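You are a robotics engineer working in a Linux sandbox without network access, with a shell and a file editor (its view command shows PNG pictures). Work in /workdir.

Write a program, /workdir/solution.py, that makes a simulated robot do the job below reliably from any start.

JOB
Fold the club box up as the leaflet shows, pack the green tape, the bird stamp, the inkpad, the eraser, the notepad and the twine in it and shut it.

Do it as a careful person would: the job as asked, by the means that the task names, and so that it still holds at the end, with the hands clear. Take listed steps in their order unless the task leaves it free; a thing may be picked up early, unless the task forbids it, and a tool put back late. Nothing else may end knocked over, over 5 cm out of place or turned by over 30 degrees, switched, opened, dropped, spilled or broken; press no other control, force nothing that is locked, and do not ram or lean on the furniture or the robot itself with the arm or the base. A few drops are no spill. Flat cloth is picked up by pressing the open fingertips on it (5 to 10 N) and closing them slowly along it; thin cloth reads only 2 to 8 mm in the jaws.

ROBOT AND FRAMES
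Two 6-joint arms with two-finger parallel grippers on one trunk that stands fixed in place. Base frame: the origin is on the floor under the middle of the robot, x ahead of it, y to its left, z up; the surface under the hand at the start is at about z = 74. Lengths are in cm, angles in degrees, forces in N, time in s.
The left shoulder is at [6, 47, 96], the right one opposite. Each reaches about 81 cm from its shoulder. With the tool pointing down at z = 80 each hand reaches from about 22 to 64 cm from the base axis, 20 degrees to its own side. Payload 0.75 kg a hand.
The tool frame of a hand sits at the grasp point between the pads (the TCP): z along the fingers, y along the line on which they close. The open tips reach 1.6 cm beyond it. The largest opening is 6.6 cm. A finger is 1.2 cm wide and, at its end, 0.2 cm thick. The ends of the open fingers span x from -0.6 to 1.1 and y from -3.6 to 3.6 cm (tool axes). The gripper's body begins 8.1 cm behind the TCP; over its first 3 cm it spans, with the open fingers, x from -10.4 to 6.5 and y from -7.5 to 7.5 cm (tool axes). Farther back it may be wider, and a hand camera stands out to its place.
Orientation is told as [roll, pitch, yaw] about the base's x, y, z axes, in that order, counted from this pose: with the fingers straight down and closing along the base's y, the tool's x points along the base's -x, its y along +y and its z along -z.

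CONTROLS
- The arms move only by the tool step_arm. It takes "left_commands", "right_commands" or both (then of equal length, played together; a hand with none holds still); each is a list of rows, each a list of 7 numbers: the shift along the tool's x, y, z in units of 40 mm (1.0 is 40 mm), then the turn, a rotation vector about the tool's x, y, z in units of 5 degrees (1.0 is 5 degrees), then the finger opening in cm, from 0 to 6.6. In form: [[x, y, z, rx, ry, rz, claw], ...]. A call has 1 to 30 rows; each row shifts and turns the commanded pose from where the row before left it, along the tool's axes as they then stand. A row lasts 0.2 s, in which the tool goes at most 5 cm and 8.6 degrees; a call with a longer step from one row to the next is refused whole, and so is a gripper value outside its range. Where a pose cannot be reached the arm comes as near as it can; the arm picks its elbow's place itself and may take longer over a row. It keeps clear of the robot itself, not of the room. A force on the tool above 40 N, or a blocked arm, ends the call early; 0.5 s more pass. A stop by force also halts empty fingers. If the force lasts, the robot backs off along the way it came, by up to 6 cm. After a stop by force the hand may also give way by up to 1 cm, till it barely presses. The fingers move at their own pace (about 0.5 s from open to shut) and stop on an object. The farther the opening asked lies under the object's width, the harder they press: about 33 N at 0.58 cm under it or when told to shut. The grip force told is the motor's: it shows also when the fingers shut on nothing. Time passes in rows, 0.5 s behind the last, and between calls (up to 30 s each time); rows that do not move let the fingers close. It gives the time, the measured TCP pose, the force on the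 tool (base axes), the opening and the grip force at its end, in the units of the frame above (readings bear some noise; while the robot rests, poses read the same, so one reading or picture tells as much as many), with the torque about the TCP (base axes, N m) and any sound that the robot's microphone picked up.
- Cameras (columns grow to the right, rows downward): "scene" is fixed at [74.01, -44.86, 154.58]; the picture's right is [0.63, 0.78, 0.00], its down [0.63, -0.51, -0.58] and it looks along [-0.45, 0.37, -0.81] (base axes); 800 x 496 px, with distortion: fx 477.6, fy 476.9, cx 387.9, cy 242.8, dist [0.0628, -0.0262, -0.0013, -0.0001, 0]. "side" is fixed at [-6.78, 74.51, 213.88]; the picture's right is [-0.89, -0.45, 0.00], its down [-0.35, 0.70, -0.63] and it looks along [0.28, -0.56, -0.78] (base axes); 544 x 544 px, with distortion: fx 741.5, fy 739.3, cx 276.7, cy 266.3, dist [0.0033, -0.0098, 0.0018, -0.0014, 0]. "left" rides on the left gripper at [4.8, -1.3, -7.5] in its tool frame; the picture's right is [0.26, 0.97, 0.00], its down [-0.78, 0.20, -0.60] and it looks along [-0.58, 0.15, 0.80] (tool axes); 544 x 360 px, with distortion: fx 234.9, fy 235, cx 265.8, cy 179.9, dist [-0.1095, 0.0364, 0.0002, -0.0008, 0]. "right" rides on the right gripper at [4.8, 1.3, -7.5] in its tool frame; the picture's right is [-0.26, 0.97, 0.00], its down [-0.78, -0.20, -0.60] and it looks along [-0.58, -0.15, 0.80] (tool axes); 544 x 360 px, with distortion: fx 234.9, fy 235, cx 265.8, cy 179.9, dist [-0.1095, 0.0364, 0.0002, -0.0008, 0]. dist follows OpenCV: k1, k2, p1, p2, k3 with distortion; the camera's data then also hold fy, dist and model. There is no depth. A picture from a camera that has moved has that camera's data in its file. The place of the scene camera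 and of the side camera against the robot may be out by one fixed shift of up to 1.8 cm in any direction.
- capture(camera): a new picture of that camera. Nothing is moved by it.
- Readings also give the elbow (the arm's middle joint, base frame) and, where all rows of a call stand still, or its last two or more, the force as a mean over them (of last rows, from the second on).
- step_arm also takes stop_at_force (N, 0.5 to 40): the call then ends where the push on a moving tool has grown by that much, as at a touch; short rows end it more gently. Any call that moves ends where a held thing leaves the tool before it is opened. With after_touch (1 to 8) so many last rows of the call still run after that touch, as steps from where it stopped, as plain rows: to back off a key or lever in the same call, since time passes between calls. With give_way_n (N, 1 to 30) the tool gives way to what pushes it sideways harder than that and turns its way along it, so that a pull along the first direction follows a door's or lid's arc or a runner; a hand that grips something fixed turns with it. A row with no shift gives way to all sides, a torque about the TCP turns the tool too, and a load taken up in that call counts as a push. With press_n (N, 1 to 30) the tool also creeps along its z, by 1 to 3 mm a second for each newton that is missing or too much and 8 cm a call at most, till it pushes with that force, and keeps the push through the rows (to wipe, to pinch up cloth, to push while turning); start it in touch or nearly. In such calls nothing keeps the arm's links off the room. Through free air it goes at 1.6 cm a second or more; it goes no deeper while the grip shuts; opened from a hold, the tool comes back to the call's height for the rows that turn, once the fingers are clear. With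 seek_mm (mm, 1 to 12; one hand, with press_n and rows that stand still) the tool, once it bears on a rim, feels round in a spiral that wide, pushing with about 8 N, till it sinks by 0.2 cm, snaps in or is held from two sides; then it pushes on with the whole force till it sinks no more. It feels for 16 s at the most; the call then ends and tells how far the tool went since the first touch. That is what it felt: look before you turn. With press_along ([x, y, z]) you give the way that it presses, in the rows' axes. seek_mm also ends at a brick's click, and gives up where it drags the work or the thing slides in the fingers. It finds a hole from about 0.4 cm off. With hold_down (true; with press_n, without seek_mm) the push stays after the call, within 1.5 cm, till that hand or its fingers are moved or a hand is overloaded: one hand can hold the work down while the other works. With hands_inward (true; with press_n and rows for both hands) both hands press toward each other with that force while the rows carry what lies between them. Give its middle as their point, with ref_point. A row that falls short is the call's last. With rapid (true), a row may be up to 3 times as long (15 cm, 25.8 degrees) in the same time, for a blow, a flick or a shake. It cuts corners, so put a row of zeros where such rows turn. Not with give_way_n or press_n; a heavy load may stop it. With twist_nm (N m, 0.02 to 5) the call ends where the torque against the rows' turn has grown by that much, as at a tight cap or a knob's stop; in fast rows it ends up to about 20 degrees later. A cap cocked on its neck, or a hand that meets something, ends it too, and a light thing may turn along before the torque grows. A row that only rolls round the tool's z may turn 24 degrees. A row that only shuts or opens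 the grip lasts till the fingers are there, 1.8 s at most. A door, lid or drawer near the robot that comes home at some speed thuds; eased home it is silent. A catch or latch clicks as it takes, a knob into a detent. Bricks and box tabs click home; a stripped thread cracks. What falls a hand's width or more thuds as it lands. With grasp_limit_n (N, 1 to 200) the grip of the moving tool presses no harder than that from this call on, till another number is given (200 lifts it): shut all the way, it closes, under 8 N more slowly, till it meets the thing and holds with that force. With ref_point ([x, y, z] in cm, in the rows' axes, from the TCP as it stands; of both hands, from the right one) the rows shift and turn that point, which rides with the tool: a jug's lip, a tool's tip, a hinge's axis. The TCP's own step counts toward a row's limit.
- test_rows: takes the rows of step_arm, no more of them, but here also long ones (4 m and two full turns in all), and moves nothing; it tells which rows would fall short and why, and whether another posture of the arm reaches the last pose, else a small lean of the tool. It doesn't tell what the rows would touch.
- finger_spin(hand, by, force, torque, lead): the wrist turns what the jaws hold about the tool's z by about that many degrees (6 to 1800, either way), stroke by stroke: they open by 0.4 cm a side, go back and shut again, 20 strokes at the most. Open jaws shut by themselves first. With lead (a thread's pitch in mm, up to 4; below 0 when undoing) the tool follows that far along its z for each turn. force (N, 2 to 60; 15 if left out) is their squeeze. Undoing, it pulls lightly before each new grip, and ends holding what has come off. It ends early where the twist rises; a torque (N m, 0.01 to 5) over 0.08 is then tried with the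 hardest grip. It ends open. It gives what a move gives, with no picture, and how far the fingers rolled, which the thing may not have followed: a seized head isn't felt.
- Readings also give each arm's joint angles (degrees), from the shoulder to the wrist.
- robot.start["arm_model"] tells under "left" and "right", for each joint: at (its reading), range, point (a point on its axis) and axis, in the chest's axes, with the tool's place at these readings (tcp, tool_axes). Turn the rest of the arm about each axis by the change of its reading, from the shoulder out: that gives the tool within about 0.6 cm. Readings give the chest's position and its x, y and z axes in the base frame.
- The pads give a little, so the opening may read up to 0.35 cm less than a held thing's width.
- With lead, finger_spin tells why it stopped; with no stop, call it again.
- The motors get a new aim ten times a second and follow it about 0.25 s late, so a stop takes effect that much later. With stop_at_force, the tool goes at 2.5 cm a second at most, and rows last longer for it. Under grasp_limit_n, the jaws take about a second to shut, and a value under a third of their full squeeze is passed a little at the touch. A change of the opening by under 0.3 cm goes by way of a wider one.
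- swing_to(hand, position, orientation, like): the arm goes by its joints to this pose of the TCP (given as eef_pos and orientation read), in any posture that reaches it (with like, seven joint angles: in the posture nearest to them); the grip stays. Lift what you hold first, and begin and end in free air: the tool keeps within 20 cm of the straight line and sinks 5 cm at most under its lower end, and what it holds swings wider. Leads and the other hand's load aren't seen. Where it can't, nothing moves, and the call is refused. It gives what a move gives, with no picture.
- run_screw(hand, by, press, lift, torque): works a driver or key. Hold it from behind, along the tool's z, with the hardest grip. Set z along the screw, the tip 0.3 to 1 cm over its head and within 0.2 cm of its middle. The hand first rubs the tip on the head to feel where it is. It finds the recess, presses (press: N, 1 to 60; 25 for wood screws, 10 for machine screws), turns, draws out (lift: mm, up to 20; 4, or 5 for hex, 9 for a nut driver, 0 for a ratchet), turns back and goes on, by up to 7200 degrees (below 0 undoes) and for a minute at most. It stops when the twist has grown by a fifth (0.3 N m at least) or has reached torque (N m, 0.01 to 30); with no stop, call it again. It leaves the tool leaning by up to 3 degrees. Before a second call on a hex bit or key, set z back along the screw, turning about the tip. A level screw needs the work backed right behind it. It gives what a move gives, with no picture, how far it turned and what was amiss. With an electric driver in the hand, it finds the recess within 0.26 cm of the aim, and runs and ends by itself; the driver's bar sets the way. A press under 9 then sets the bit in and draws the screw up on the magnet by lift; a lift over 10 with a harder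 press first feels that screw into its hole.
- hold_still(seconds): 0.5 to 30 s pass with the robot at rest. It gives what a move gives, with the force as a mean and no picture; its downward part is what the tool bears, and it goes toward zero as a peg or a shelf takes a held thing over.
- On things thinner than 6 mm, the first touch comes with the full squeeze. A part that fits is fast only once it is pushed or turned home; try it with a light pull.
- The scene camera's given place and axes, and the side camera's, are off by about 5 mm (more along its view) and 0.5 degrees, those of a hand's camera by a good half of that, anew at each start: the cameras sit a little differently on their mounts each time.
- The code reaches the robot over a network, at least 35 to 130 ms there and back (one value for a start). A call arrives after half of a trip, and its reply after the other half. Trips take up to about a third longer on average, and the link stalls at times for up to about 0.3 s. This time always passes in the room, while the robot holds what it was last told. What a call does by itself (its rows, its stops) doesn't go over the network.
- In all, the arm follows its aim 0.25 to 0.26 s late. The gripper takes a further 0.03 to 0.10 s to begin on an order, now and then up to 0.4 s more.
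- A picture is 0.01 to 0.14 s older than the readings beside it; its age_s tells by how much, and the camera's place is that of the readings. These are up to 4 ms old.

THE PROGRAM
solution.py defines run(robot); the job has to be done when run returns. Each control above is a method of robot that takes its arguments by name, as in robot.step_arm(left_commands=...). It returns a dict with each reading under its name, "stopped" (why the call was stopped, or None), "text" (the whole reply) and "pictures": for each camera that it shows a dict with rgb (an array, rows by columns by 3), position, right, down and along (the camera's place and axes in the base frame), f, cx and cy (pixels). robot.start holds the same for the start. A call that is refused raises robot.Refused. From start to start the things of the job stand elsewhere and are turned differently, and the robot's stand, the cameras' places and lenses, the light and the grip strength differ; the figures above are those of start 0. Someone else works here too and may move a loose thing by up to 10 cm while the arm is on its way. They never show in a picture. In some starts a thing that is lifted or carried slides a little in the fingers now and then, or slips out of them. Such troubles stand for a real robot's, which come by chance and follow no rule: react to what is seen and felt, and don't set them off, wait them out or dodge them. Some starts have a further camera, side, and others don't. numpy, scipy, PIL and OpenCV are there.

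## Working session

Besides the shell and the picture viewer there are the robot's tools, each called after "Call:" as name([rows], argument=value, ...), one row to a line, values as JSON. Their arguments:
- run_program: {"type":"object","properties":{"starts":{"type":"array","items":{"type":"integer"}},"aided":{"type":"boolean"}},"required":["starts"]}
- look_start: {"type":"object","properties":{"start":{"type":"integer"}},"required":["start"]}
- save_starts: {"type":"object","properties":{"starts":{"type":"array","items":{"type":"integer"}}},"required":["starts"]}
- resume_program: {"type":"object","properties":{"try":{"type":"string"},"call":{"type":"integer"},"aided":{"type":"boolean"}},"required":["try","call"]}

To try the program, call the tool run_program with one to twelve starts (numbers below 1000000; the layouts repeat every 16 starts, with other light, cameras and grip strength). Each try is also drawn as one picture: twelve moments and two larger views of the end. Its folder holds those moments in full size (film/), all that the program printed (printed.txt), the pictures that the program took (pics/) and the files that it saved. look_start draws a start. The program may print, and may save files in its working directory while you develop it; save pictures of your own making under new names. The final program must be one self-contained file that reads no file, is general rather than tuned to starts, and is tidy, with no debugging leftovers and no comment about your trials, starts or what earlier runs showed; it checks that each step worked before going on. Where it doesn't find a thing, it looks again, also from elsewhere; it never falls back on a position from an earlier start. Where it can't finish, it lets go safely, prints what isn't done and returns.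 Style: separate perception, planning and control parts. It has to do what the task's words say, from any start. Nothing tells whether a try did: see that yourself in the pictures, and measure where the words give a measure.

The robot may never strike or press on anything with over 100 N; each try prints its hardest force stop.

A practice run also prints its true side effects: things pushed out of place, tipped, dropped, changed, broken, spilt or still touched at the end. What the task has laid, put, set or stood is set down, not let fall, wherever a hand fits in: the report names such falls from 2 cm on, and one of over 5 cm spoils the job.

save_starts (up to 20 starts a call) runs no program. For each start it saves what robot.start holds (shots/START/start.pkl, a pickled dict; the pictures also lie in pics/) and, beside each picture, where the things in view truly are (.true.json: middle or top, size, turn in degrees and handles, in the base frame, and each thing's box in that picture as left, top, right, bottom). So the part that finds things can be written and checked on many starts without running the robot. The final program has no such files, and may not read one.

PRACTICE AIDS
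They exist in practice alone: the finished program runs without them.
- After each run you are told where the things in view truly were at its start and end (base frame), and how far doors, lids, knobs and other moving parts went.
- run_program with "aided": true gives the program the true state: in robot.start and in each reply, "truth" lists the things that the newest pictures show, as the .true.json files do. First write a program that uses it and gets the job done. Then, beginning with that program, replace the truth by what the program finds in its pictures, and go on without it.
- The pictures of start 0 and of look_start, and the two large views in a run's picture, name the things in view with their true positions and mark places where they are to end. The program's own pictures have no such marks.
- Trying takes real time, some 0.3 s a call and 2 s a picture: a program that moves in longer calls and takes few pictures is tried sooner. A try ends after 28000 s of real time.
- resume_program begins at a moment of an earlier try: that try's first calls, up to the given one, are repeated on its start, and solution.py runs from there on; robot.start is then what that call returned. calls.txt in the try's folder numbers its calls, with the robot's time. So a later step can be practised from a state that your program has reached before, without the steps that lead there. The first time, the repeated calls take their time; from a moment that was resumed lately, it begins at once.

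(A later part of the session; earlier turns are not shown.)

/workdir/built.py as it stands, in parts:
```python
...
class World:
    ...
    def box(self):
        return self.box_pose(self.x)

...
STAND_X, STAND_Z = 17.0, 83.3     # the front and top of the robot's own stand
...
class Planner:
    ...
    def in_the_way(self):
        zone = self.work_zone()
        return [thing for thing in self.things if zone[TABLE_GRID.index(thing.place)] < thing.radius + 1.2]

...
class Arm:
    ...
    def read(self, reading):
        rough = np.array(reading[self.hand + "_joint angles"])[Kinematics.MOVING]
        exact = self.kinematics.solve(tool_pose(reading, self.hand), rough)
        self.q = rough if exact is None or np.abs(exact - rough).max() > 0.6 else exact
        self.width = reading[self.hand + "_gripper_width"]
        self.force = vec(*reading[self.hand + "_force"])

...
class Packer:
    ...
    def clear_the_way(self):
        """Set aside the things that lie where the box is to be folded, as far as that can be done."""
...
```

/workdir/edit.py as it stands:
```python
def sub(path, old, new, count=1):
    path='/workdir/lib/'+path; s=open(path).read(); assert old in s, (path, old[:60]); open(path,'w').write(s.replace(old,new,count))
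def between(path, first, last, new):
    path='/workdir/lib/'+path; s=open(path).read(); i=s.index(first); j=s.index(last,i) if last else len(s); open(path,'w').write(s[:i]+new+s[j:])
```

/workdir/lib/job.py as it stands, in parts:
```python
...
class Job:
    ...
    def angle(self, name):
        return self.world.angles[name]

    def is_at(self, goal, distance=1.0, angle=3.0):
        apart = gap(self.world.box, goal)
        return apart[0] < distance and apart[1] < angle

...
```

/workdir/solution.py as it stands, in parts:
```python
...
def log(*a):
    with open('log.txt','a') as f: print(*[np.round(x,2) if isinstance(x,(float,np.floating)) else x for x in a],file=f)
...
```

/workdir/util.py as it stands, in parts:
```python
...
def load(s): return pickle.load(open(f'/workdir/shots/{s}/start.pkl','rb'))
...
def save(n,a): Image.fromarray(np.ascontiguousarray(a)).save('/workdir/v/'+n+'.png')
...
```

```bash
cd /workdir && cat runs/059_start330/log.txt | head -120; grep -n "def bring_to_place" -A70 lib/job.py
```

```text
3 survey leri True [  43.9   -5.8 -140.5] err [] 
8 survey leriscsi True [  43.9   -5.9 -140.4] err [] 
11 survey leri True [  44.2   -6.2 -140.6] err [] 
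14 survey leri True [  44.1   -6.3 -140.6] err [] 
14 search tape [40.2 20.4] 0.85
14 search stamp [ 44.6 -25.7] 0.68
14 search inkpad [ 56.  -20.7] 0.80
14 search eraser [24.8  8.9] 0.81
14 search notepad [33.  10.8] 0.64
14 search twine [ 54.9 -28.9] 0.76
CK s0 16 t=33 wall 88 cpu 18
16 plan notepad l h-45 l12 w4.0 o6.4 -> [27.5 17.5] h-124 
19 locate notepad [33.8 11.4] 146 0.96 0.97
19 plan notepad l h-34 l12 w4.0 o6.4 -> [27.5 17.5] h-124 
24 gripped notepad 3.86
28 down notepad 3.86
32 locate notepad [27.7 17.3] 146 0.95 0.98
32 plan eraser l h-165 l12 w2.2 o4.6 -> [27.5 28. ] h-111 
36 locate eraser [24.8  9.2] 128 0.88 0.90
36 plan eraser l h-142 l12 w4.2 o6.6 -> [27.5 28. ] h-111 
41 gripped eraser 4.10
44 down eraser 4.10
48 locate eraser [27.6 27.6] 158 0.86 0.90
48 plan twine r h15 l12 w3.2 o5.6 -> [ 55.5 -32. ] h17 
53 locate twine [ 54.9 -28.9] 0 0.73 0.56
53 plan twine r h15 l12 w3.2 o5.6 -> [ 55.5 -32. ] h17 
57 gripped twine 0.00
61 locate twine [ 59.9 -20.2] 0 0.18 0.09
67 search twine [ 47.8 -32.9] 0.74
67 plan stamp r h30 l12 w2.8 o5.2 -> [ 41.5 -37. ] h16 
70 locate stamp [ 44.7 -25.9] 164 0.48 0.84
70 plan stamp r h-16 l12 w2.8 o5.2 -> [ 41.5 -37. ] h16 
75 gripped stamp 2.69
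79 down stamp 2.69
83 locate stamp [ 41.5 -37. ] 16 0.55 0.91
83 plan inkpad r h60 l12 w3.3 o5.7 -> [ 55.5 -32.5] h16 
87 locate inkpad [ 56.8 -21.1] 136 0.94 0.99
87 plan inkpad r h-44 l12 w3.3 o5.7 -> [ 55.5 -32.5] h16 
91 locate inkpad [ 56.5 -20.7] 46 0.94 0.95
91 plan inkpad r h46 l12 w3.3 o5.7 -> [ 55.5 -32.5] h16 
96 gripped inkpad 3.20
99 down inkpad 3.20
103 locate inkpad [ 55.5 -32.5] 16 0.96 0.98
108 look leri 0.82 [  44.1   -6.4 -140.7] err [] 
121 slid r [15.7 13.5  0.3] F [11 -7 19] w 0.0 | None 
125 look lerisc 0.81 [  48.4   -5.9 -114.4] err [] 
127 look ri 0.60 [  48.5   -5.8 -114.5] err [] 
133 slid r [ 5.4 -5.7  0.4] F [-7  4  0] w 0.0 | None 
137 look lerisc 0.79 [  44.2   -5.6 -114.7] err [] 
140 look leri 0.73 [  44.2   -5.7 -114.8] err [] 
151 slid r [17.4 10.7  0.3] F [10 -8 21] w 0.0 | None 
155 look lerisc 0.85 [ 47.1  -3.5 -92.8] err [] 
157 look ri 0.63 [ 47.4  -3.5 -92.6] err [] 
163 slid r [ 5.1 -6.1  0.4] F [-7  6  2] w 0.0 | None 
167 look lerisc 0.78 [ 42.2  -5.1 -92.9] err [] 
170 look leri 0.74 [ 42.2  -5.  -92.8] err [] 
181 slid r [15.7 13.9  0.3] F [  9 -10  18] w 0.0 | None 
185 look lerisc 0.86 [ 40.   -5.  -50.1] err [] 
188 look leri 0.78 [ 40.1  -5.  -50.1] err [] 
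199 slid r [19.3 -4.   0.3] F [ -3 -12  19] w 0.0 | None 
203 look lerisc 0.85 [ 38.8  -6.  -25.3] err [] 
206 look leri 0.84 [ 38.8  -6.  -25.3] err [] 
217 slid r [18.2 -2.   0.2] F [ -3 -12  15] w 0.0 | None 
221 look lerisc 0.84 [37.6 -5.3 -0.2] err [] 
FAILED laying the blank out the box could not be slid to where it is folded {'front': 0, 'top': 0, 'inner': 0, 'back': 0, 'lid': 0, 'flap': 0, 'side+': 0, 'front ear+': 0, 'back ear+': 0, 'wing+': 0, 'side-': 0, 'front ear-': 0, 'back ear-': 0, 'wing-': 0}
CK failed 221 t=292 wall 486 cpu 43
60:    def bring_to_place(self, distance, angle):
61-        for attempt in range(7):
62-            if self.planner.in_the_way():
63-                self.packer.clear_the_way()
64-            flat = self.angle("side-") < 60
65-            roomy = flat or self.world.box[0, 3] > STAND_X + 17.8 - 0.15 * attempt
66-            if roomy and self.is_at(self.planner.fold_pose, distance + 0.15 * attempt, angle + attempt):
67-                return
68-            if flat:
69-                self.folder.slide(self.planner.box_way()[0])
70-            else:
71-                self.folder.shift_tray(self.planner.fold_pose)
72-                self.folder.rest_both()
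73-                self.watcher.look()
74-        raise Trouble("the box could not be slid to where it is folded")
75-
76-    def lay_out(self):
77-        self.bring_to_place(1.0, 4.0)
78-        self.watcher.calibrate()
79-        self.folder.rest_both()
80-
81-    def fold_sides(self):
82-        for hand in ("right", "left"):
83-            names = [part + TAG[hand] for part in ("side", "front ear", "back ear")]
84-
85-            def fold(attempt):
86-                self.bring_to_place(1.6, 7)
87-                self.folder.fold_side(hand, 148 + 4 * (self.angle(names[0]) > 60))
88-            self.repeat(fold, lambda tried: self.angle(names[0]) > 85 - 3 * min(tried, 3), names, 4)
89-
90-    def fold_ears(self):
91-        for hand, end in (("left", -1), ("right", -1), ("right", 1), ("left", 1)):
92-            name = ("front ear" if end < 0 else "back ear") + TAG[hand]
93-
94-            def fold(attempt):
95-                self.bring_to_place(*((0.7, 4) if attempt else (1.6, 7)))
96-                self.folder.fold_ear(hand, end, 149 + 3 * (self.angle(name) > 60))
97-            self.repeat(fold, lambda tried: self.angle(name) > 80 - 2 * tried, [name], 4)
98-
99-    def raise_front(self):
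100-        def fold(attempt):
101-            self.bring_to_place(*((0.7, 4) if attempt else (1.6, 7)))
102-            self.folder.raise_front()
103-        self.repeat(fold, lambda tried: self.angle("front") > 30 and self.angle("top") + self.angle("inner") > 22, ["front", "top"])
104-
105-    def roll_over(self):
106-        def roll(attempt):
107-            self.bring_to_place(2.5, 9)
108-            self.folder.roll_over()
109-            self.folder.close_wall()
110-            self.folder.latch()
111-        self.repeat(roll, lambda tried: self.world.locked, ["inner"], 5)
112-
113-    def fold_back(self):
114-        self.packer.clear_the_way()
115-        self.repeat(lambda attempt: self.folder.fold_back(98), lambda tried: self.angle("back") > 35 and self.world.lying == "back", ["back"])
116-
117-    def fold_flap(self):
118-        self.repeat(lambda attempt: self.folder.fold_flap(115 + 7 * (self.angle("flap") > 40), (2.5, 3.0, 2.0)[attempt % 3]),
119-                    lambda tried: self.angle("flap") > 58 - 3 * min(tried, 3), ["flap"], 8)
120-
121-    def fold_wings(self):
122-        for hand in ("right", "left"):
123-            name = "wing" + TAG[hand]
124-            self.repeat(lambda attempt: self.folder.fold_wing(hand, 151 + 4 * (self.angle(name) > 60)),
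125-                        lambda tried: self.angle(name) > 83 - 2 * tried, [name], 4)
126-
127-    def set_tray(self, goal):
128-        self.repeat(lambda attempt: self.folder.shift_tray(goal), lambda tried: self.world.lying == "floor" and self.is_at(goal, 2.5, 10), ["back"])
129-
130-    def set_down(self):
```

```bash
cd /workdir && cp -r lib lib_059 && python - <<'E'
from edit import *
sub('job.py','''        for attempt in range(7):
            if self.planner.in_the_way():
                self.packer.clear_the_way()
            flat = self.angle("side-") < 60
            roomy = flat or self.world.box[0, 3] > STAND_X + 17.8 - 0.15 * attempt
            if roomy and self.is_at(self.planner.fold_pose, distance + 0.15 * attempt, angle + attempt):
''','''        for attempt in range(16):
            if self.planner.in_the_way():
                self.packer.clear_the_way()
            slack = min(attempt, 6)
            flat = self.angle("side-") < 60
            roomy = flat or self.world.box[0, 3] > STAND_X + 17.8 - 0.15 * slack
            if roomy and self.is_at(self.planner.fold_pose, distance + 0.15 * slack, angle + slack):
''')
E
cat lib/job.py; for s in 326 335; do echo == $s; grep -n -B8 -A8 "cannot reach\|out of reach" runs/059_start$s/log.txt | cut -c1-200; done
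```

```text
from fold import *

# ---------------------------------------------------------------------------------------------
# The job
# ---------------------------------------------------------------------------------------------


class Job:
    """The leaflet's steps in their order, each checked in pictures and tried again if need be."""

    def __init__(self, robot):
        self.world = World(robot.start)
        self.mover = Mover(robot, self.world, robot.start)
        self.watcher = Watcher(self.world, self.mover, robot.start)
        self.planner = self.packer = self.folder = None

    def steps(self):
        return [("finding the box and the things", self.survey),
                ("laying the blank out", self.lay_out),
                ("folding the sides", self.fold_sides),
                ("folding the ears", self.fold_ears),
                ("raising the front wall", self.raise_front),
                ("rolling the front wall over", self.roll_over),
                ("folding the back wall", self.fold_back),
                ("folding the lid's flap", self.fold_flap),
                ("folding the lid's wings", self.fold_wings),
                ("setting the box on its floor", self.set_down),
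                ("packing the things", self.pack),
                ("shutting the lid", self.shut)]

    def angle(self, name):
        return self.world.angles[name]

    def is_at(self, goal, distance=1.0, angle=3.0):
        apart = gap(self.world.box, goal)
        return apart[0] < distance and apart[1] < angle

    def repeat(self, action, done, creases=(), tries=3):
        """Do something till the pictures show that it is done. Both functions are told how often it was tried."""
        for attempt in range(tries):
            if done(attempt):
                return
            try:
                action(attempt)
            except Trouble as trouble:
                print(trouble)
                MARK(self, "trouble", trouble)
                self.folder.let_all_go()
            self.folder.rest_both()
            self.watcher.look(*creases)
        if not done(tries):
            raise Trouble(f"it did not come out right in {tries} tries")

    def survey(self):
        self.planner = Planner(self.world, self.watcher.things, self.watcher.survey())
        self.packer = Packer(self.world, self.mover, self.watcher, self.planner)
        self.folder = Folder(self.world, self.mover, self.watcher, self.planner)
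        self.folder.rest_both()

    def bring_to_place(self, distance, angle):
        for attempt in range(16):
            if self.planner.in_the_way():
                self.packer.clear_the_way()
            slack = min(attempt, 6)
            flat = self.angle("side-") < 60
            roomy = flat or self.world.box[0, 3] > STAND_X + 17.8 - 0.15 * slack
            if roomy and self.is_at(self.planner.fold_pose, distance + 0.15 * slack, angle + slack):
                return
            if flat:
                self.folder.slide(self.planner.box_way()[0])
            else:
                self.folder.shift_tray(self.planner.fold_pose)
                self.folder.rest_both()
                self.watcher.look()
        raise Trouble("the box could not be slid to where it is folded")

    def lay_out(self):
        self.bring_to_place(1.0, 4.0)
        self.watcher.calibrate()
        self.folder.rest_both()

    def fold_sides(self):
        for hand in ("right", "left"):
            names = [part + TAG[hand] for part in ("side", "front ear", "back ear")]

            def fold(attempt):
                self.bring_to_place(1.6, 7)
                self.folder.fold_side(hand, 148 + 4 * (self.angle(names[0]) > 60))
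            self.repeat(fold, lambda tried: self.angle(names[0]) > 85 - 3 * min(tried, 3), names, 4)

    def fold_ears(self):
        for hand, end in (("left", -1), ("right", -1), ("right", 1), ("left", 1)):
            name = ("front ear" if end < 0 else "back ear") + TAG[hand]

            def fold(attempt):
                self.bring_to_place(*((0.7, 4) if attempt else (1.6, 7)))
                self.folder.fold_ear(hand, end, 149 + 3 * (self.angle(name) > 60))
            self.repeat(fold, lambda tried: self.angle(name) > 80 - 2 * tried, [name], 4)

    def raise_front(self):
        def fold(attempt):
            self.bring_to_place(*((0.7, 4) if attempt else (1.6, 7)))
            self.folder.raise_front()
        self.repeat(fold, lambda tried: self.angle("front") > 30 and self.angle("top") + self.angle("inner") > 22, ["front", "top"])

    def roll_over(self):
        def roll(attempt):
            self.bring_to_place(2.5, 9)
            self.folder.roll_over()
            self.folder.close_wall()
            self.folder.latch()
        self.repeat(roll, lambda tried: self.world.locked, ["inner"], 5)

    def fold_back(self):
        self.packer.clear_the_way()
        self.repeat(lambda attempt: self.folder.fold_back(98), lambda tried: self.angle("back") > 35 and self.world.lying == "back", ["back"])

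    def fold_flap(self):
        self.repeat(lambda attempt: self.folder.fold_flap(115 + 7 * (self.angle("flap") > 40), (2.5, 3.0, 2.0)[attempt % 3]),
                    lambda tried: self.angle("flap") > 58 - 3 * min(tried, 3), ["flap"], 8)

    def fold_wings(self):
        for hand in ("right", "left"):
            name = "wing" + TAG[hand]
            self.repeat(lambda attempt: self.folder.fold_wing(hand, 151 + 4 * (self.angle(name) > 60)),
                        lambda tried: self.angle(name) > 83 - 2 * tried, [name], 4)

    def set_tray(self, goal):
        self.repeat(lambda attempt: self.folder.shift_tray(goal), lambda tried: self.world.lying == "floor" and self.is_at(goal, 2.5, 10), ["back"])

    def set_down(self):
        self.set_tray(self.planner.pack_pose)

    def pack(self):
        """Where a thing cannot be taken or put in, the box is shifted away from it or toward it."""
        shifts = (0, 0, -6.5, 0, 3.5, 3.5, -6.5, 0, 0)
        for thing in self.watcher.things:
            def pack(attempt):
                self.set_tray(pose(shifts[attempt] * SIDE[self.planner.side_of(thing)] * Y) @ self.planner.pack_pose)
                self.packer.pack(thing)
            self.repeat(pack, lambda tried: self.planner.is_packed(thing, 0.15 * np.clip(tried - 1, 0, 5)), (), len(shifts))
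            thing.stow(self.world.box)

    def shut(self):
        def turned():
            return self.angle("back") + self.angle("lid")

        def close(attempt):
            if turned() > 160:
                return self.folder.press_again(min(10 + 4 * attempt, 22))
            self.set_down()
            self.folder.close_lid(104 + 3 * min(attempt, 2))
        self.repeat(close, lambda tried: turned() > 177 - max(0, tried - 3), ["lid"], 6)

    def give_up(self):
        try:
            if self.folder:
                self.folder.let_all_go()
                self.folder.rest_both()
        except Trouble as trouble:
            print(trouble)


def run(robot):
    job = Job(robot)
    steps = job.steps()
    for index, (_, step) in enumerate(steps):
        try:
            step()
        except Trouble as trouble:
            print(f"Stopped, as {trouble}. Not done: {', '.join(name for name, _ in steps[index:])}.")
            return job.give_up()
    print("The box is folded, packed and shut.")
== 326
142-499 look ri 0.99 [28.2 -3.4 -4.5] err [] wing-:12/-99
143-511 under r [ 16.4 -10.6   1.5] F [-5 -4  3] w 4.0 | None 
144-512 over 148 r [16.5 -4.9  3. ] F [-5 -7  5] w 4.03 | None 
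145-514 held 153 r [16.5 -4.7  2.9] F [-4 -6  4] w 4.0 | None 
146-523 look leriscsi 0.95 [28.1 -3.4 -4.4] err [] wing-:91/-99
147-528 pressed l [16.3  9.5  0.2] F [ 5 -5 21] w 6.47 | None 
148-529 squeezed l [16.3  9.7  0.2] F [ 6 -4 23] w 5.65 | None 
149-531 lifted l [15.6  8.8  0.4] F [  4 -12  16] w 0.0 | None 
150:531 trouble the left hand cannot reach [44.9  2.2 74.8]
151-540 look leriscsi 0.96 [27.7 -1.  -6.6] err [] wing+:-0/-99
152-545 pressed l [16.3  9.5  0.2] F [ 8 -5 22] w 6.55 | None 
153-546 squeezed l [16.4  9.6  0.2] F [ 3  1 23] w 6.1 | None 
154-548 lifted l [16.3  9.6  1.1] F [ 1  1 23] w 5.4 | None 
155-551 look le 0.98 [27.6 -0.8 -7.5] err [] wing+:13/-99
156-564 under l [16.5 10.4  1.5] F [-6  3  3] w 4.0 | None 
157-565 over 146 l [16.6  5.   3.1] F [-7  8  4] w 4.03 | None 
158-567 held 152 l [16.7  4.7  2.9] F [-5  5  3] w 4.03 | None 
--
230-758 136 -4.00 0.76 r [ 1.8 -1.8  9.7] F [ -7 -10   3] w 0.0 | None 
231-759 142 35 6.00 0.79 r [-1.9 -1.4  9.6] F [6 6 0] w 6.03 | None 
232-   STOP 760 ['stopped in row 1 (right hand): the held thing left the tool; the commanded pose is now the measured one']
233-761 143 36 None 82 1.54 r [-1.3 -1.4 10.1] F [6 3 0] w 5.33 | None 
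234-   STOP 762 ['stopped in row 9 (right hand): the held thing left the tool; the commanded pose is now the measured one']
235-765 look lesc 0.89 [34.1 -0.9 -6.3] err [] 
236-771 pinned l [-5.7  6.   4.2] F [ 2 -5 13] w 0.0 | None 
237-774 look lesc 0.56 [ 29.9   0.5 -12.5] err [] 
238:   STOP 779 ["left hand out of reach, approached as far as the arm can: row 2 (row 2: the arm would meet the robot's body; short by 0.3 cm and 1.0 degrees)"]
239:779 trouble left hand out of reach, approached as far as the arm can
240-791 look leriscsi 0.88 [ 29.2   0.7 -14.1] err [] lid:19/-99
241-799 pinched r [ 0.4 -9.2  3. ] F [ 1  8 -1] w 0.2 | None 
242-800 carried r [ 0.2 -9.   3.1] F [-6 -6  6] w 0.2 | None 
243-808 look leriscsi 0.87 [35.1 -1.5 -2.5] err [] back:50/-99
244-814 pinched l [-4.9  7.2  3.6] F [ 2 -1  5] w 0.9 | None 
245-824 136 -4.00 0.48 r [ 1.6 -1.7  9.5] F [-7 -8  3] w 0.0 | None 
246-825 142 35 6.00 0.62 r [-2.  -1.3  9.5] F [ 6  6 -1] w 6.05 | None 
247-826 143 36 None 82 0.73 r [-1.9 -1.3  9.5] F [5 6 1] w 5.12 | None 
== 335
131-469 look ri 0.98 [27.8 -3.3 -5.1] err [] wing-:11/-99
132-482 under r [ 16.8 -11.    1.5] F [-6 -6  5] w 4.01 | None 
133-483 over 150 r [16.7 -5.   2.8] F [-6 -8  6] w 4.03 | None 
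134-485 held 154 r [16.7 -4.7  2.7] F [-3 -5  4] w 4.01 | None 
135-494 look leriscsi 0.91 [27.8 -3.4 -5.3] err [] wing-:96/-99
136-499 pressed l [16.3  9.5  0.3] F [ 5 -4 26] w 6.59 | None 
137-500 squeezed l [16.2  9.6  0.2] F [-2  4 28] w 6.5 | None 
138-502 lifted l [15.8  8.4  0.6] F [ 5 -9 11] w 1.6 | None 
139:502 trouble the left hand cannot reach [44.7  2.2 75. ]
140-511 look leriscsi 0.92 [27.9 -2.4 -6.2] err [] wing+:-0/-99
141-516 pressed l [16.4  9.6  0.3] F [ 6 -6 28] w 6.57 | None 
142-517 squeezed l [16.4  9.7  0.2] F [ 6 -4 29] w 6.35 | None 
143-519 lifted l [16.4  9.3  1.1] F [-9  8 22] w 5.59 | None 
144-522 look le 0.96 [28.1 -2.3 -6.9] err [] wing+:10/-99
145-536 under l [16.4 10.7  1.4] F [-8  7  5] w 4.01 | None 
146-537 over 145 l [16.6  5.2  2.9] F [-9  9  4] w 4.01 | None 
147-539 held 152 l [16.7  4.7  2.9] F [-5  5  4] w 4.01 | None 
```

```bash
cd /workdir && ls runs/059_start320 runs/059_start320/film; ls runs/059_start320/pics | tail -5; cat build.py; cat smoke.py; for s in 320 322 323 324 325 326 328 329 333 334 335; do echo == $s; tail -3 runs/059_start$s/log.txt | cut -c1-220; done
```

```text
runs/059_start320:
calls.txt
film
film.png
log.txt
look003.pk
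look008.pk
look011.pk
look014.pk
look050.pk
look061.pk
look064.pk
look067.pk
look070.pk
look085.pk
look111.pk
look122.pk
look148.pk
look173.pk
look197.pk
look223.pk
look249.pk
look284.pk
look315.pk
look335.pk
look345.pk
look364.pk
look393.pk
look398.pk
look410.pk
look421.pk
look447.pk
look458.pk
look484.pk
look508.pk
look532.pk
look550.pk
look566.pk
look577.pk
look592.pk
look607.pk
look620.pk
look629.pk
look644.pk
look655.pk
look670.pk
look687.pk
look700.pk
look709.pk
look724.pk
look744.pk
look770.pk
look787.pk
look807.pk
look837.pk
pics
printed.txt
s0.ck
s1.ck
s10.ck
s11.ck
s2.ck
s3.ck
s4.ck
s5.ck
s6.ck
s7.ck
s8.ck
s9.ck
solution.py

runs/059_start320/film:
00_0s.png
01_76s.png
02_197s.png
03_357s.png
04_537s.png
05_626s.png
06_857s.png
07_965s.png
08_1024s.png
09_1081s.png
10_1192s.png
11_1278s.png
879_right.png
880_scene.json
880_scene.png
881_side.json
881_side.png
import re, ast, sys
ORDER='geo card shape kin vision world things plan motion watch pack fold job'.split()
HEAD='''"""Folds the club box up as its leaflet shows, packs six things in it and shuts it.

Lengths are in cm and angles in degrees. The parts, in their order:
  models      geometry, the box's blank, the gripper's shape and the arms' kinematics
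  perception  the box's pose and creases, the arms' and cameras' errors, and the things, from pictures
  planning    where the box is worked on, and how the things are grasped, carried and put down
  control     following poses with soft joints; looking, packing and folding
  job         the leaflet's steps, each checked and tried again if need be
"""
import re
from collections import Counter, namedtuple
from functools import lru_cache
from itertools import product

import cv2
import numpy as np
from scipy.ndimage import distance_transform_edt, gaussian_filter1d, map_coordinates
from scipy.optimize import least_squares
from scipy.spatial import cKDTree
from scipy.spatial.transform import Rotation as Rot
'''
parts=[]
for m in ORDER:
    s=open('/workdir/lib/%s.py'%m).read()
    s=re.sub(r'HOOK = \[None\]\n+def MARK.*?\n.*?\n+','',s)
    s='\n'.join(l for l in s.split('\n') if not re.match(r'(from \S+ import|import )',l) and not l.strip().startswith('MARK('))
    parts.append(s.strip('\n'))
src=HEAD+'\n\n'+'\n\n\n'.join(parts)+'\n'
ast.parse(src); assert 'MARK' not in src and 'HOOK' not in src
open(sys.argv[1] if len(sys.argv)>1 else '/workdir/built.py','w').write(src); print(len(src.split('\n')),'lines')
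import ast,sys,collections,importlib.util,pickle,os,traceback,numpy as np
for f in sys.argv[1:]:
    t=ast.parse(open(f).read()); names=[]
    for n in t.body:
        if isinstance(n,(ast.FunctionDef,ast.ClassDef)): names.append(n.name)
        elif isinstance(n,ast.Assign): names+=[x.id for tg in n.targets for x in ast.walk(tg) if isinstance(x,ast.Name) and isinstance(x.ctx,ast.Store)]
    print(f,'dups',[k for k,v in collections.Counter(names).items() if v>1])
    g={'__name__':'solution'}; exec(compile(open(f).read(),f,'exec'),g)
    import builtins
    und={n.id for n in ast.walk(t) if isinstance(n,ast.Name) and isinstance(n.ctx,ast.Load)}-set(g)-set(dir(builtins))
    loc={n.id for n in ast.walk(t) if isinstance(n,ast.Name) and isinstance(n.ctx,ast.Store)}|{n.arg for n in ast.walk(t) if isinstance(n,ast.arg)}|{n.name for n in ast.walk(t) if isinstance(n,(ast.FunctionDef,ast.ExceptHandler))}
    print('undefined',und-loc)
    st=pickle.load(open('/workdir/shots/0/start.pkl','rb'))
    class R:
        start=st
        class Refused(Exception): pass
        def step_arm(s,**k): raise s.Refused('no')
    here=os.getcwd(); os.makedirs('/tmp/sm',exist_ok=True); os.chdir('/tmp/sm'); g['run'](R()); os.system('cat log.txt; ls; rm -f *'); os.chdir(here)
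== 320
827 pressed r [-2.3 -1.6  4.4] F [2 2 6] w 3.24 | None 
837 look leriscsi 0.97 [35.6 -1.5 -1.2] err [] lid:93/-99
CK s11 837 t=1278 wall 2199 cpu 122
== 322
756 pressed r [-2.5 -1.9  4.4] F [1 3 7] w 3.23 | None 
766 look leriscsi 0.94 [34.9 -2.4 -2.8] err [] lid:93/-99
CK s11 766 t=1183 wall 1995 cpu 113
== 323
910 pressed r [-2.6 -1.6  4.7] F [1 3 4] w 3.2 | None 
920 look leriscsi 0.90 [35.3 -1.8 -2.2] err [] lid:94/-99
CK s11 920 t=1370 wall 2337 cpu 139
== 324
816 pressed r [-2.6 -1.6  4.3] F [1 2 7] w 3.16 | None 
826 look leriscsi 0.92 [34.6 -1.1 -5. ] err [] lid:93/-99
CK s11 826 t=1287 wall 2185 cpu 134
== 325
871 pressed r [-2.6 -1.7  4.3] F [0 2 6] w 3.19 | None 
881 look leriscsi 0.92 [35.6 -1.2 -3.3] err [] lid:93/-99
CK s11 881 t=1286 wall 2174 cpu 133
== 326
848 pressed r [-2.5 -1.7  4.3] F [2 4 5] w 3.17 | None 
858 look leriscsi 0.97 [35.4 -1.  -1.6] err [] lid:93/-99
CK s11 858 t=1320 wall 2226 cpu 132
== 328
821 pressed r [-2.5 -1.7  4.3] F [ 3  4 11] w 3.2 | None 
831 look leriscsi 0.89 [35.7 -2.1 -4.5] err [] lid:94/-99
CK s11 831 t=1222 wall 2149 cpu 126
== 329
756 pressed r [-2.6 -1.8  4.3] F [0 0 7] w 3.21 | None 
766 look leriscsi 0.95 [35.1 -1.2 -2.7] err [] lid:93/-99
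CK s11 766 t=1192 wall 2107 cpu 112
== 333
832 pressed r [-2.5 -1.7  4.5] F [2 1 7] w 3.17 | None 
842 look leriscsi 0.93 [35.5 -1.4 -2.9] err [] lid:93/-99
CK s11 842 t=1305 wall 2311 cpu 135
== 334
734 pressed r [-2.7 -1.2  4.9] F [2 1 4] w 3.19 | None 
744 look leriscsi 0.95 [35.3 -2.1 -1.1] err [] lid:93/-99
CK s11 744 t=1190 wall 1963 cpu 106
== 335
756 pressed r [-2.8 -1.8  4.4] F [1 3 9] w 3.25 | None 
766 look leriscsi 0.94 [34.6 -1.5 -3.3] err [] lid:93/-99
CK s11 766 t=1162 wall 1974 cpu 112
```

```bash
cd /workdir && python build.py && python smoke.py built.py && cp built.py solution.py && grep -n -i "start [0-9]\|trial\|debug\|earlier run\|TODO\|pickle\|open(" built.py | head; python -m pyflakes built.py 2>&1 | head -20; grep -n "enumerate" built.py; grep -n "print(" built.py; grep -n "#" built.py | grep -v "# ---" | cut -c1-170
python - <<'E'
import re,glob,os
from PIL import Image
ims=[]
for s in (320,322,323,324,325,326,328,329,333,334,335):
    d=f'runs/059_start{s}'
    t=[int(m) for m in re.findall(r'CK s10 (\d+)',open(d+'/log.txt').read())][0]
    fs=sorted(glob.glob(d+'/pics/*_scene.png'),key=lambda f:int(os.path.basename(f).split('_')[0]))
    print(s,t,[os.path.basename(f) for f in fs[-12:]])
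E
```

```text
2394 lines
built.py dups []
undefined set()
Stopped, as no. Not done: finding the box and the things, laying the blank out, folding the sides, folding the ears, raising the front wall, rolling the front wall over, folding the back wall, folding the lid's flap, folding the lid's wings, setting the box on its floor, packing the things, shutting the lid.
python3.13: No module named pyflakes
164:    loops = [(i, OUTLINES[n], 1) for i, n in enumerate(NAMES)]
177:                beyond = [j for j, n in enumerate(NAMES)
199:    x, y = (low[i] + (np.arange(n) + 0.5) / n * (high - low)[i] for i, n in enumerate(counts))
452:    for index, name in enumerate(NAMES):
745:        for i, name in enumerate(HINGES):
765:            for k, picture in enumerate(pictures):
1999:        for index, key in enumerate(way[1:], 1):
2387:    for index, (_, step) in enumerate(steps):
944:def footprint(frames, grid=TABLE_GRID):
962:    heights[distance_to(footprint(world.frames())) < 1.6] = 0
1073:                cells |= footprint(panel_frames(blend(first, last, t), {}))
1211:        covered = np.any([footprint(self.world.frames_at(box, self.world.angles)) for box in boxes], 0)
1663:            print(trouble)
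1686:                print(trouble)
2267:                print(trouble)
2381:            print(trouble)
2391:            print(f"Stopped, as {trouble}. Not done: {', '.join(name for name, _ in steps[index:])}.")
2393:    print("The box is folded, packed and shut.")
24:# Geometry
98:# The box: its blank in the box frame (x from the front wall to the lid, y to the left, z up)
100:CARD = 0.15                       # thickness
101:HALF_X, HALF_Y = 5.67, 9.15       # the floor, to its creases
208:# The gripper's shape, in the tip frame (origin between the fingertips, z along the fingers)
321:# Perception: pictures
324:TIP = pose((0.6, 0.0, 1.6))       # the middle of the fingertips in the robot's tool frame
521:# Perception: the box, and where the cameras and the fingertips truly are
553:        self.lying = "floor"              # the panel that lies on the table
554:        self.locked = ()                  # the creases that the tabs hold fast
555:        self.yaw_range = 180              # how far the box may have turned unseen
801:# Perception: the things to pack, and what stands on the table
967:# Planning: where the box is worked on, and how the things are grasped, carried and put down
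975:STAND_X, STAND_Z = 17.0, 83.3     # the front and top of the robot's own stand
976:BALANCE = vec(3, 0, 0)            # the point of the blank by which it slides without turning
1015:    UPRIGHT = 12                  # the lean with which things are put into the box
1239:# Control
1247:    STIFFNESS = vec(270, 530, 480, 140, 160, 30)      # N cm per degree
2225:# The job
320 724 ['687_scene.png', '699_scene.png', '713_scene.png', '731_scene.png', '743_scene.png', '753_scene.png', '767_scene.png', '788_scene.png', '813_scene.png', '830_scene.png', '851_scene.png', '880_scene.png']
322 718 ['645_scene.png', '657_scene.png', '668_scene.png', '681_scene.png', '693_scene.png', '705_scene.png', '723_scene.png', '735_scene.png', '747_scene.png', '760_scene.png', '782_scene.png', '808_scene.png']
323 870 ['776_scene.png', '799_scene.png', '811_scene.png', '825_scene.png', '847_scene.png', '858_scene.png', '870_scene.png', '890_scene.png', '902_scene.png', '916_scene.png', '937_scene.png', '966_scene.png']
324 730 ['698_scene.png', '710_scene.png', '724_scene.png', '735_scene.png', '749_scene.png', '759_scene.png', '772_scene.png', '792_scene.png', '803_scene.png', '818_scene.png', '839_scene.png', '868_scene.png']
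325 834 ['731_scene.png', '748_scene.png', '769_scene.png', '786_scene.png', '807_scene.png', '822_scene.png', '835_scene.png', '851_scene.png', '862_scene.png', '876_scene.png', '896_scene.png', '923_scene.png']
326 742 ['725_scene.png', '738_scene.png', '749_scene.png', '763_scene.png', '773_scene.png', '786_scene.png', '810_scene.png', '819_scene.png', '835_scene.png', '852_scene.png', '874_scene.png', '902_scene.png']
328 785 ['701_scene.png', '717_scene.png', '737_scene.png', '754_scene.png', '766_scene.png', '778_scene.png', '790_scene.png', '802_scene.png', '814_scene.png', '828_scene.png', '849_scene.png', '874_scene.png']
329 720 ['639_scene.png', '660_scene.png', '676_scene.png', '688_scene.png', '698_scene.png', '710_scene.png', '726_scene.png', '740_scene.png', '752_scene.png', '764_scene.png', '786_scene.png', '810_scene.png']
333 719 ['717_scene.png', '727_scene.png', '739_scene.png', '750_scene.png', '763_scene.png', '784_scene.png', '793_scene.png', '803_scene.png', '818_scene.png', '835_scene.png', '855_scene.png', '886_scene.png']
334 692 ['619_scene.png', '631_scene.png', '643_scene.png', '655_scene.png', '666_scene.png', '680_scene.png', '697_scene.png', '709_scene.png', '721_scene.png', '735_scene.png', '757_scene.png', '787_scene.png']
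335 718 ['643_scene.png', '657_scene.png', '669_scene.png', '683_scene.png', '693_scene.png', '707_scene.png', '722_scene.png', '736_scene.png', '748_scene.png', '761_scene.png', '783_scene.png', '809_scene.png']cat: log.txt: No such file or directory
```

```bash
cd /workdir && sed -n 1985,2012p built.py; python - <<'E'
import re,glob,os,json,numpy as np
from PIL import Image
ims=[]
for s in (320,322,323,324,325,326,328,329,333,334,335):
    d=f'runs/059_start{s}'
    t=[int(m) for m in re.findall(r'CK s10 (\d+)',open(d+'/log.txt').read())][0]
    fs=sorted(glob.glob(d+'/pics/*_scene.png'),key=lambda f:int(os.path.basename(f).split('_')[0]))
    f=[x for x in fs if int(os.path.basename(x).split('_')[0])<=t+40][-1]
    for g in (f,fs[-1]):
        c=json.load(open(g[:-4]+'.json'))
        try:
            p=np.array([37,-2,77.])-np.array(c['position']); u=c['cx']+c['f']*p@c['right']/(p@c['along']); v=c['cy']+c['f']*p@c['down']/(p@c['along'])
        except Exception as e:
            print(c); raise
        ims.append(Image.open(g).crop((int(u-75),int(v-70),int(u+75),int(v+60))).resize((330,286),Image.LANCZOS))
M=Image.new('RGB',(330*6,286*4))
for i,im in enumerate(ims): M.paste(im,(330*(i%6),286*(i//6)))
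M.save('m059.png')
E
```

```text
            frame = panel_frames(np.eye(4), {"front": front, "top": top, "inner": inner})["inner"]
            x, _, z = apply(frame, (-HALF_X - WALL - WALL_TOP - radius, 0, -off)) - 0.3 * max(0, np.sin(np.radians(heading))) * X
            opening = np.interp(heading, (120, 165), (0, 1)) * max(0, x - outer)
            return self.astride(-1, x, z, opening, np.interp(heading, (100, 160, 220, 245), (7, 0, 0, -5)))
        keys = [(66, 42, 4, 0.3), (80, 58, 8), (82, 68, 10), (84, 78, 12), (85, 83, 18), (86, 88, 25), (86.5, 90, 32),
                (87, 92, 40), (88, 94, 52), (89, 94, 62)]
        if sum(first) < 125:
            way = [at(*first, 1.8), at(*first, 0.6)] + [at(*key) for key in keys if sum(key) > sum(first)]
        else:
            behind = -HALF_X - 1.0 - WALL * np.cos(np.radians(min(first[0], 55)))
            way = [self.astride(1, *key, 20) for key in ((behind, 8, 6.4), (behind, 2.8, 6.4), (-6.1, 3.6, 6.4), (-5.9, 3.6, 4.6))]
            way += [at(*key) for key in keys[5:]]
        self.pin("left", (8.5, 1.0), inward("left", 30), 18)
        self.travel("right", *way[0], 12)
        for index, key in enumerate(way[1:], 1):
            self.play("right", [key], 3.2)
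            if np.linalg.norm(mover.arms["right"].force) > 26:
                self.play("right", way[index - 1::-1], 6)
                raise Trouble("the inner wall caught on an ear")
        mover.insist("right", *way[-1], force=12)

    def close_wall(self):
        """Press the double wall shut between the jaws, which rise a little so that the tabs pass over the floor."""
        mover, arm = self.mover, self.mover.arms["right"]
        self.play("right", [self.astride(-1, -3.95, 1.3, 2.0, -4), self.astride(-1, -4.9, 1.5, 0.9, 0)], 2)
        for tilt in (0, 6, 12):
            mover.move("right", self.astride(0, -5.3, 1.5 + tilt / 30, SHUT, tilt)[0], SHUT, 2)
            if arm.width < 1.1:
```

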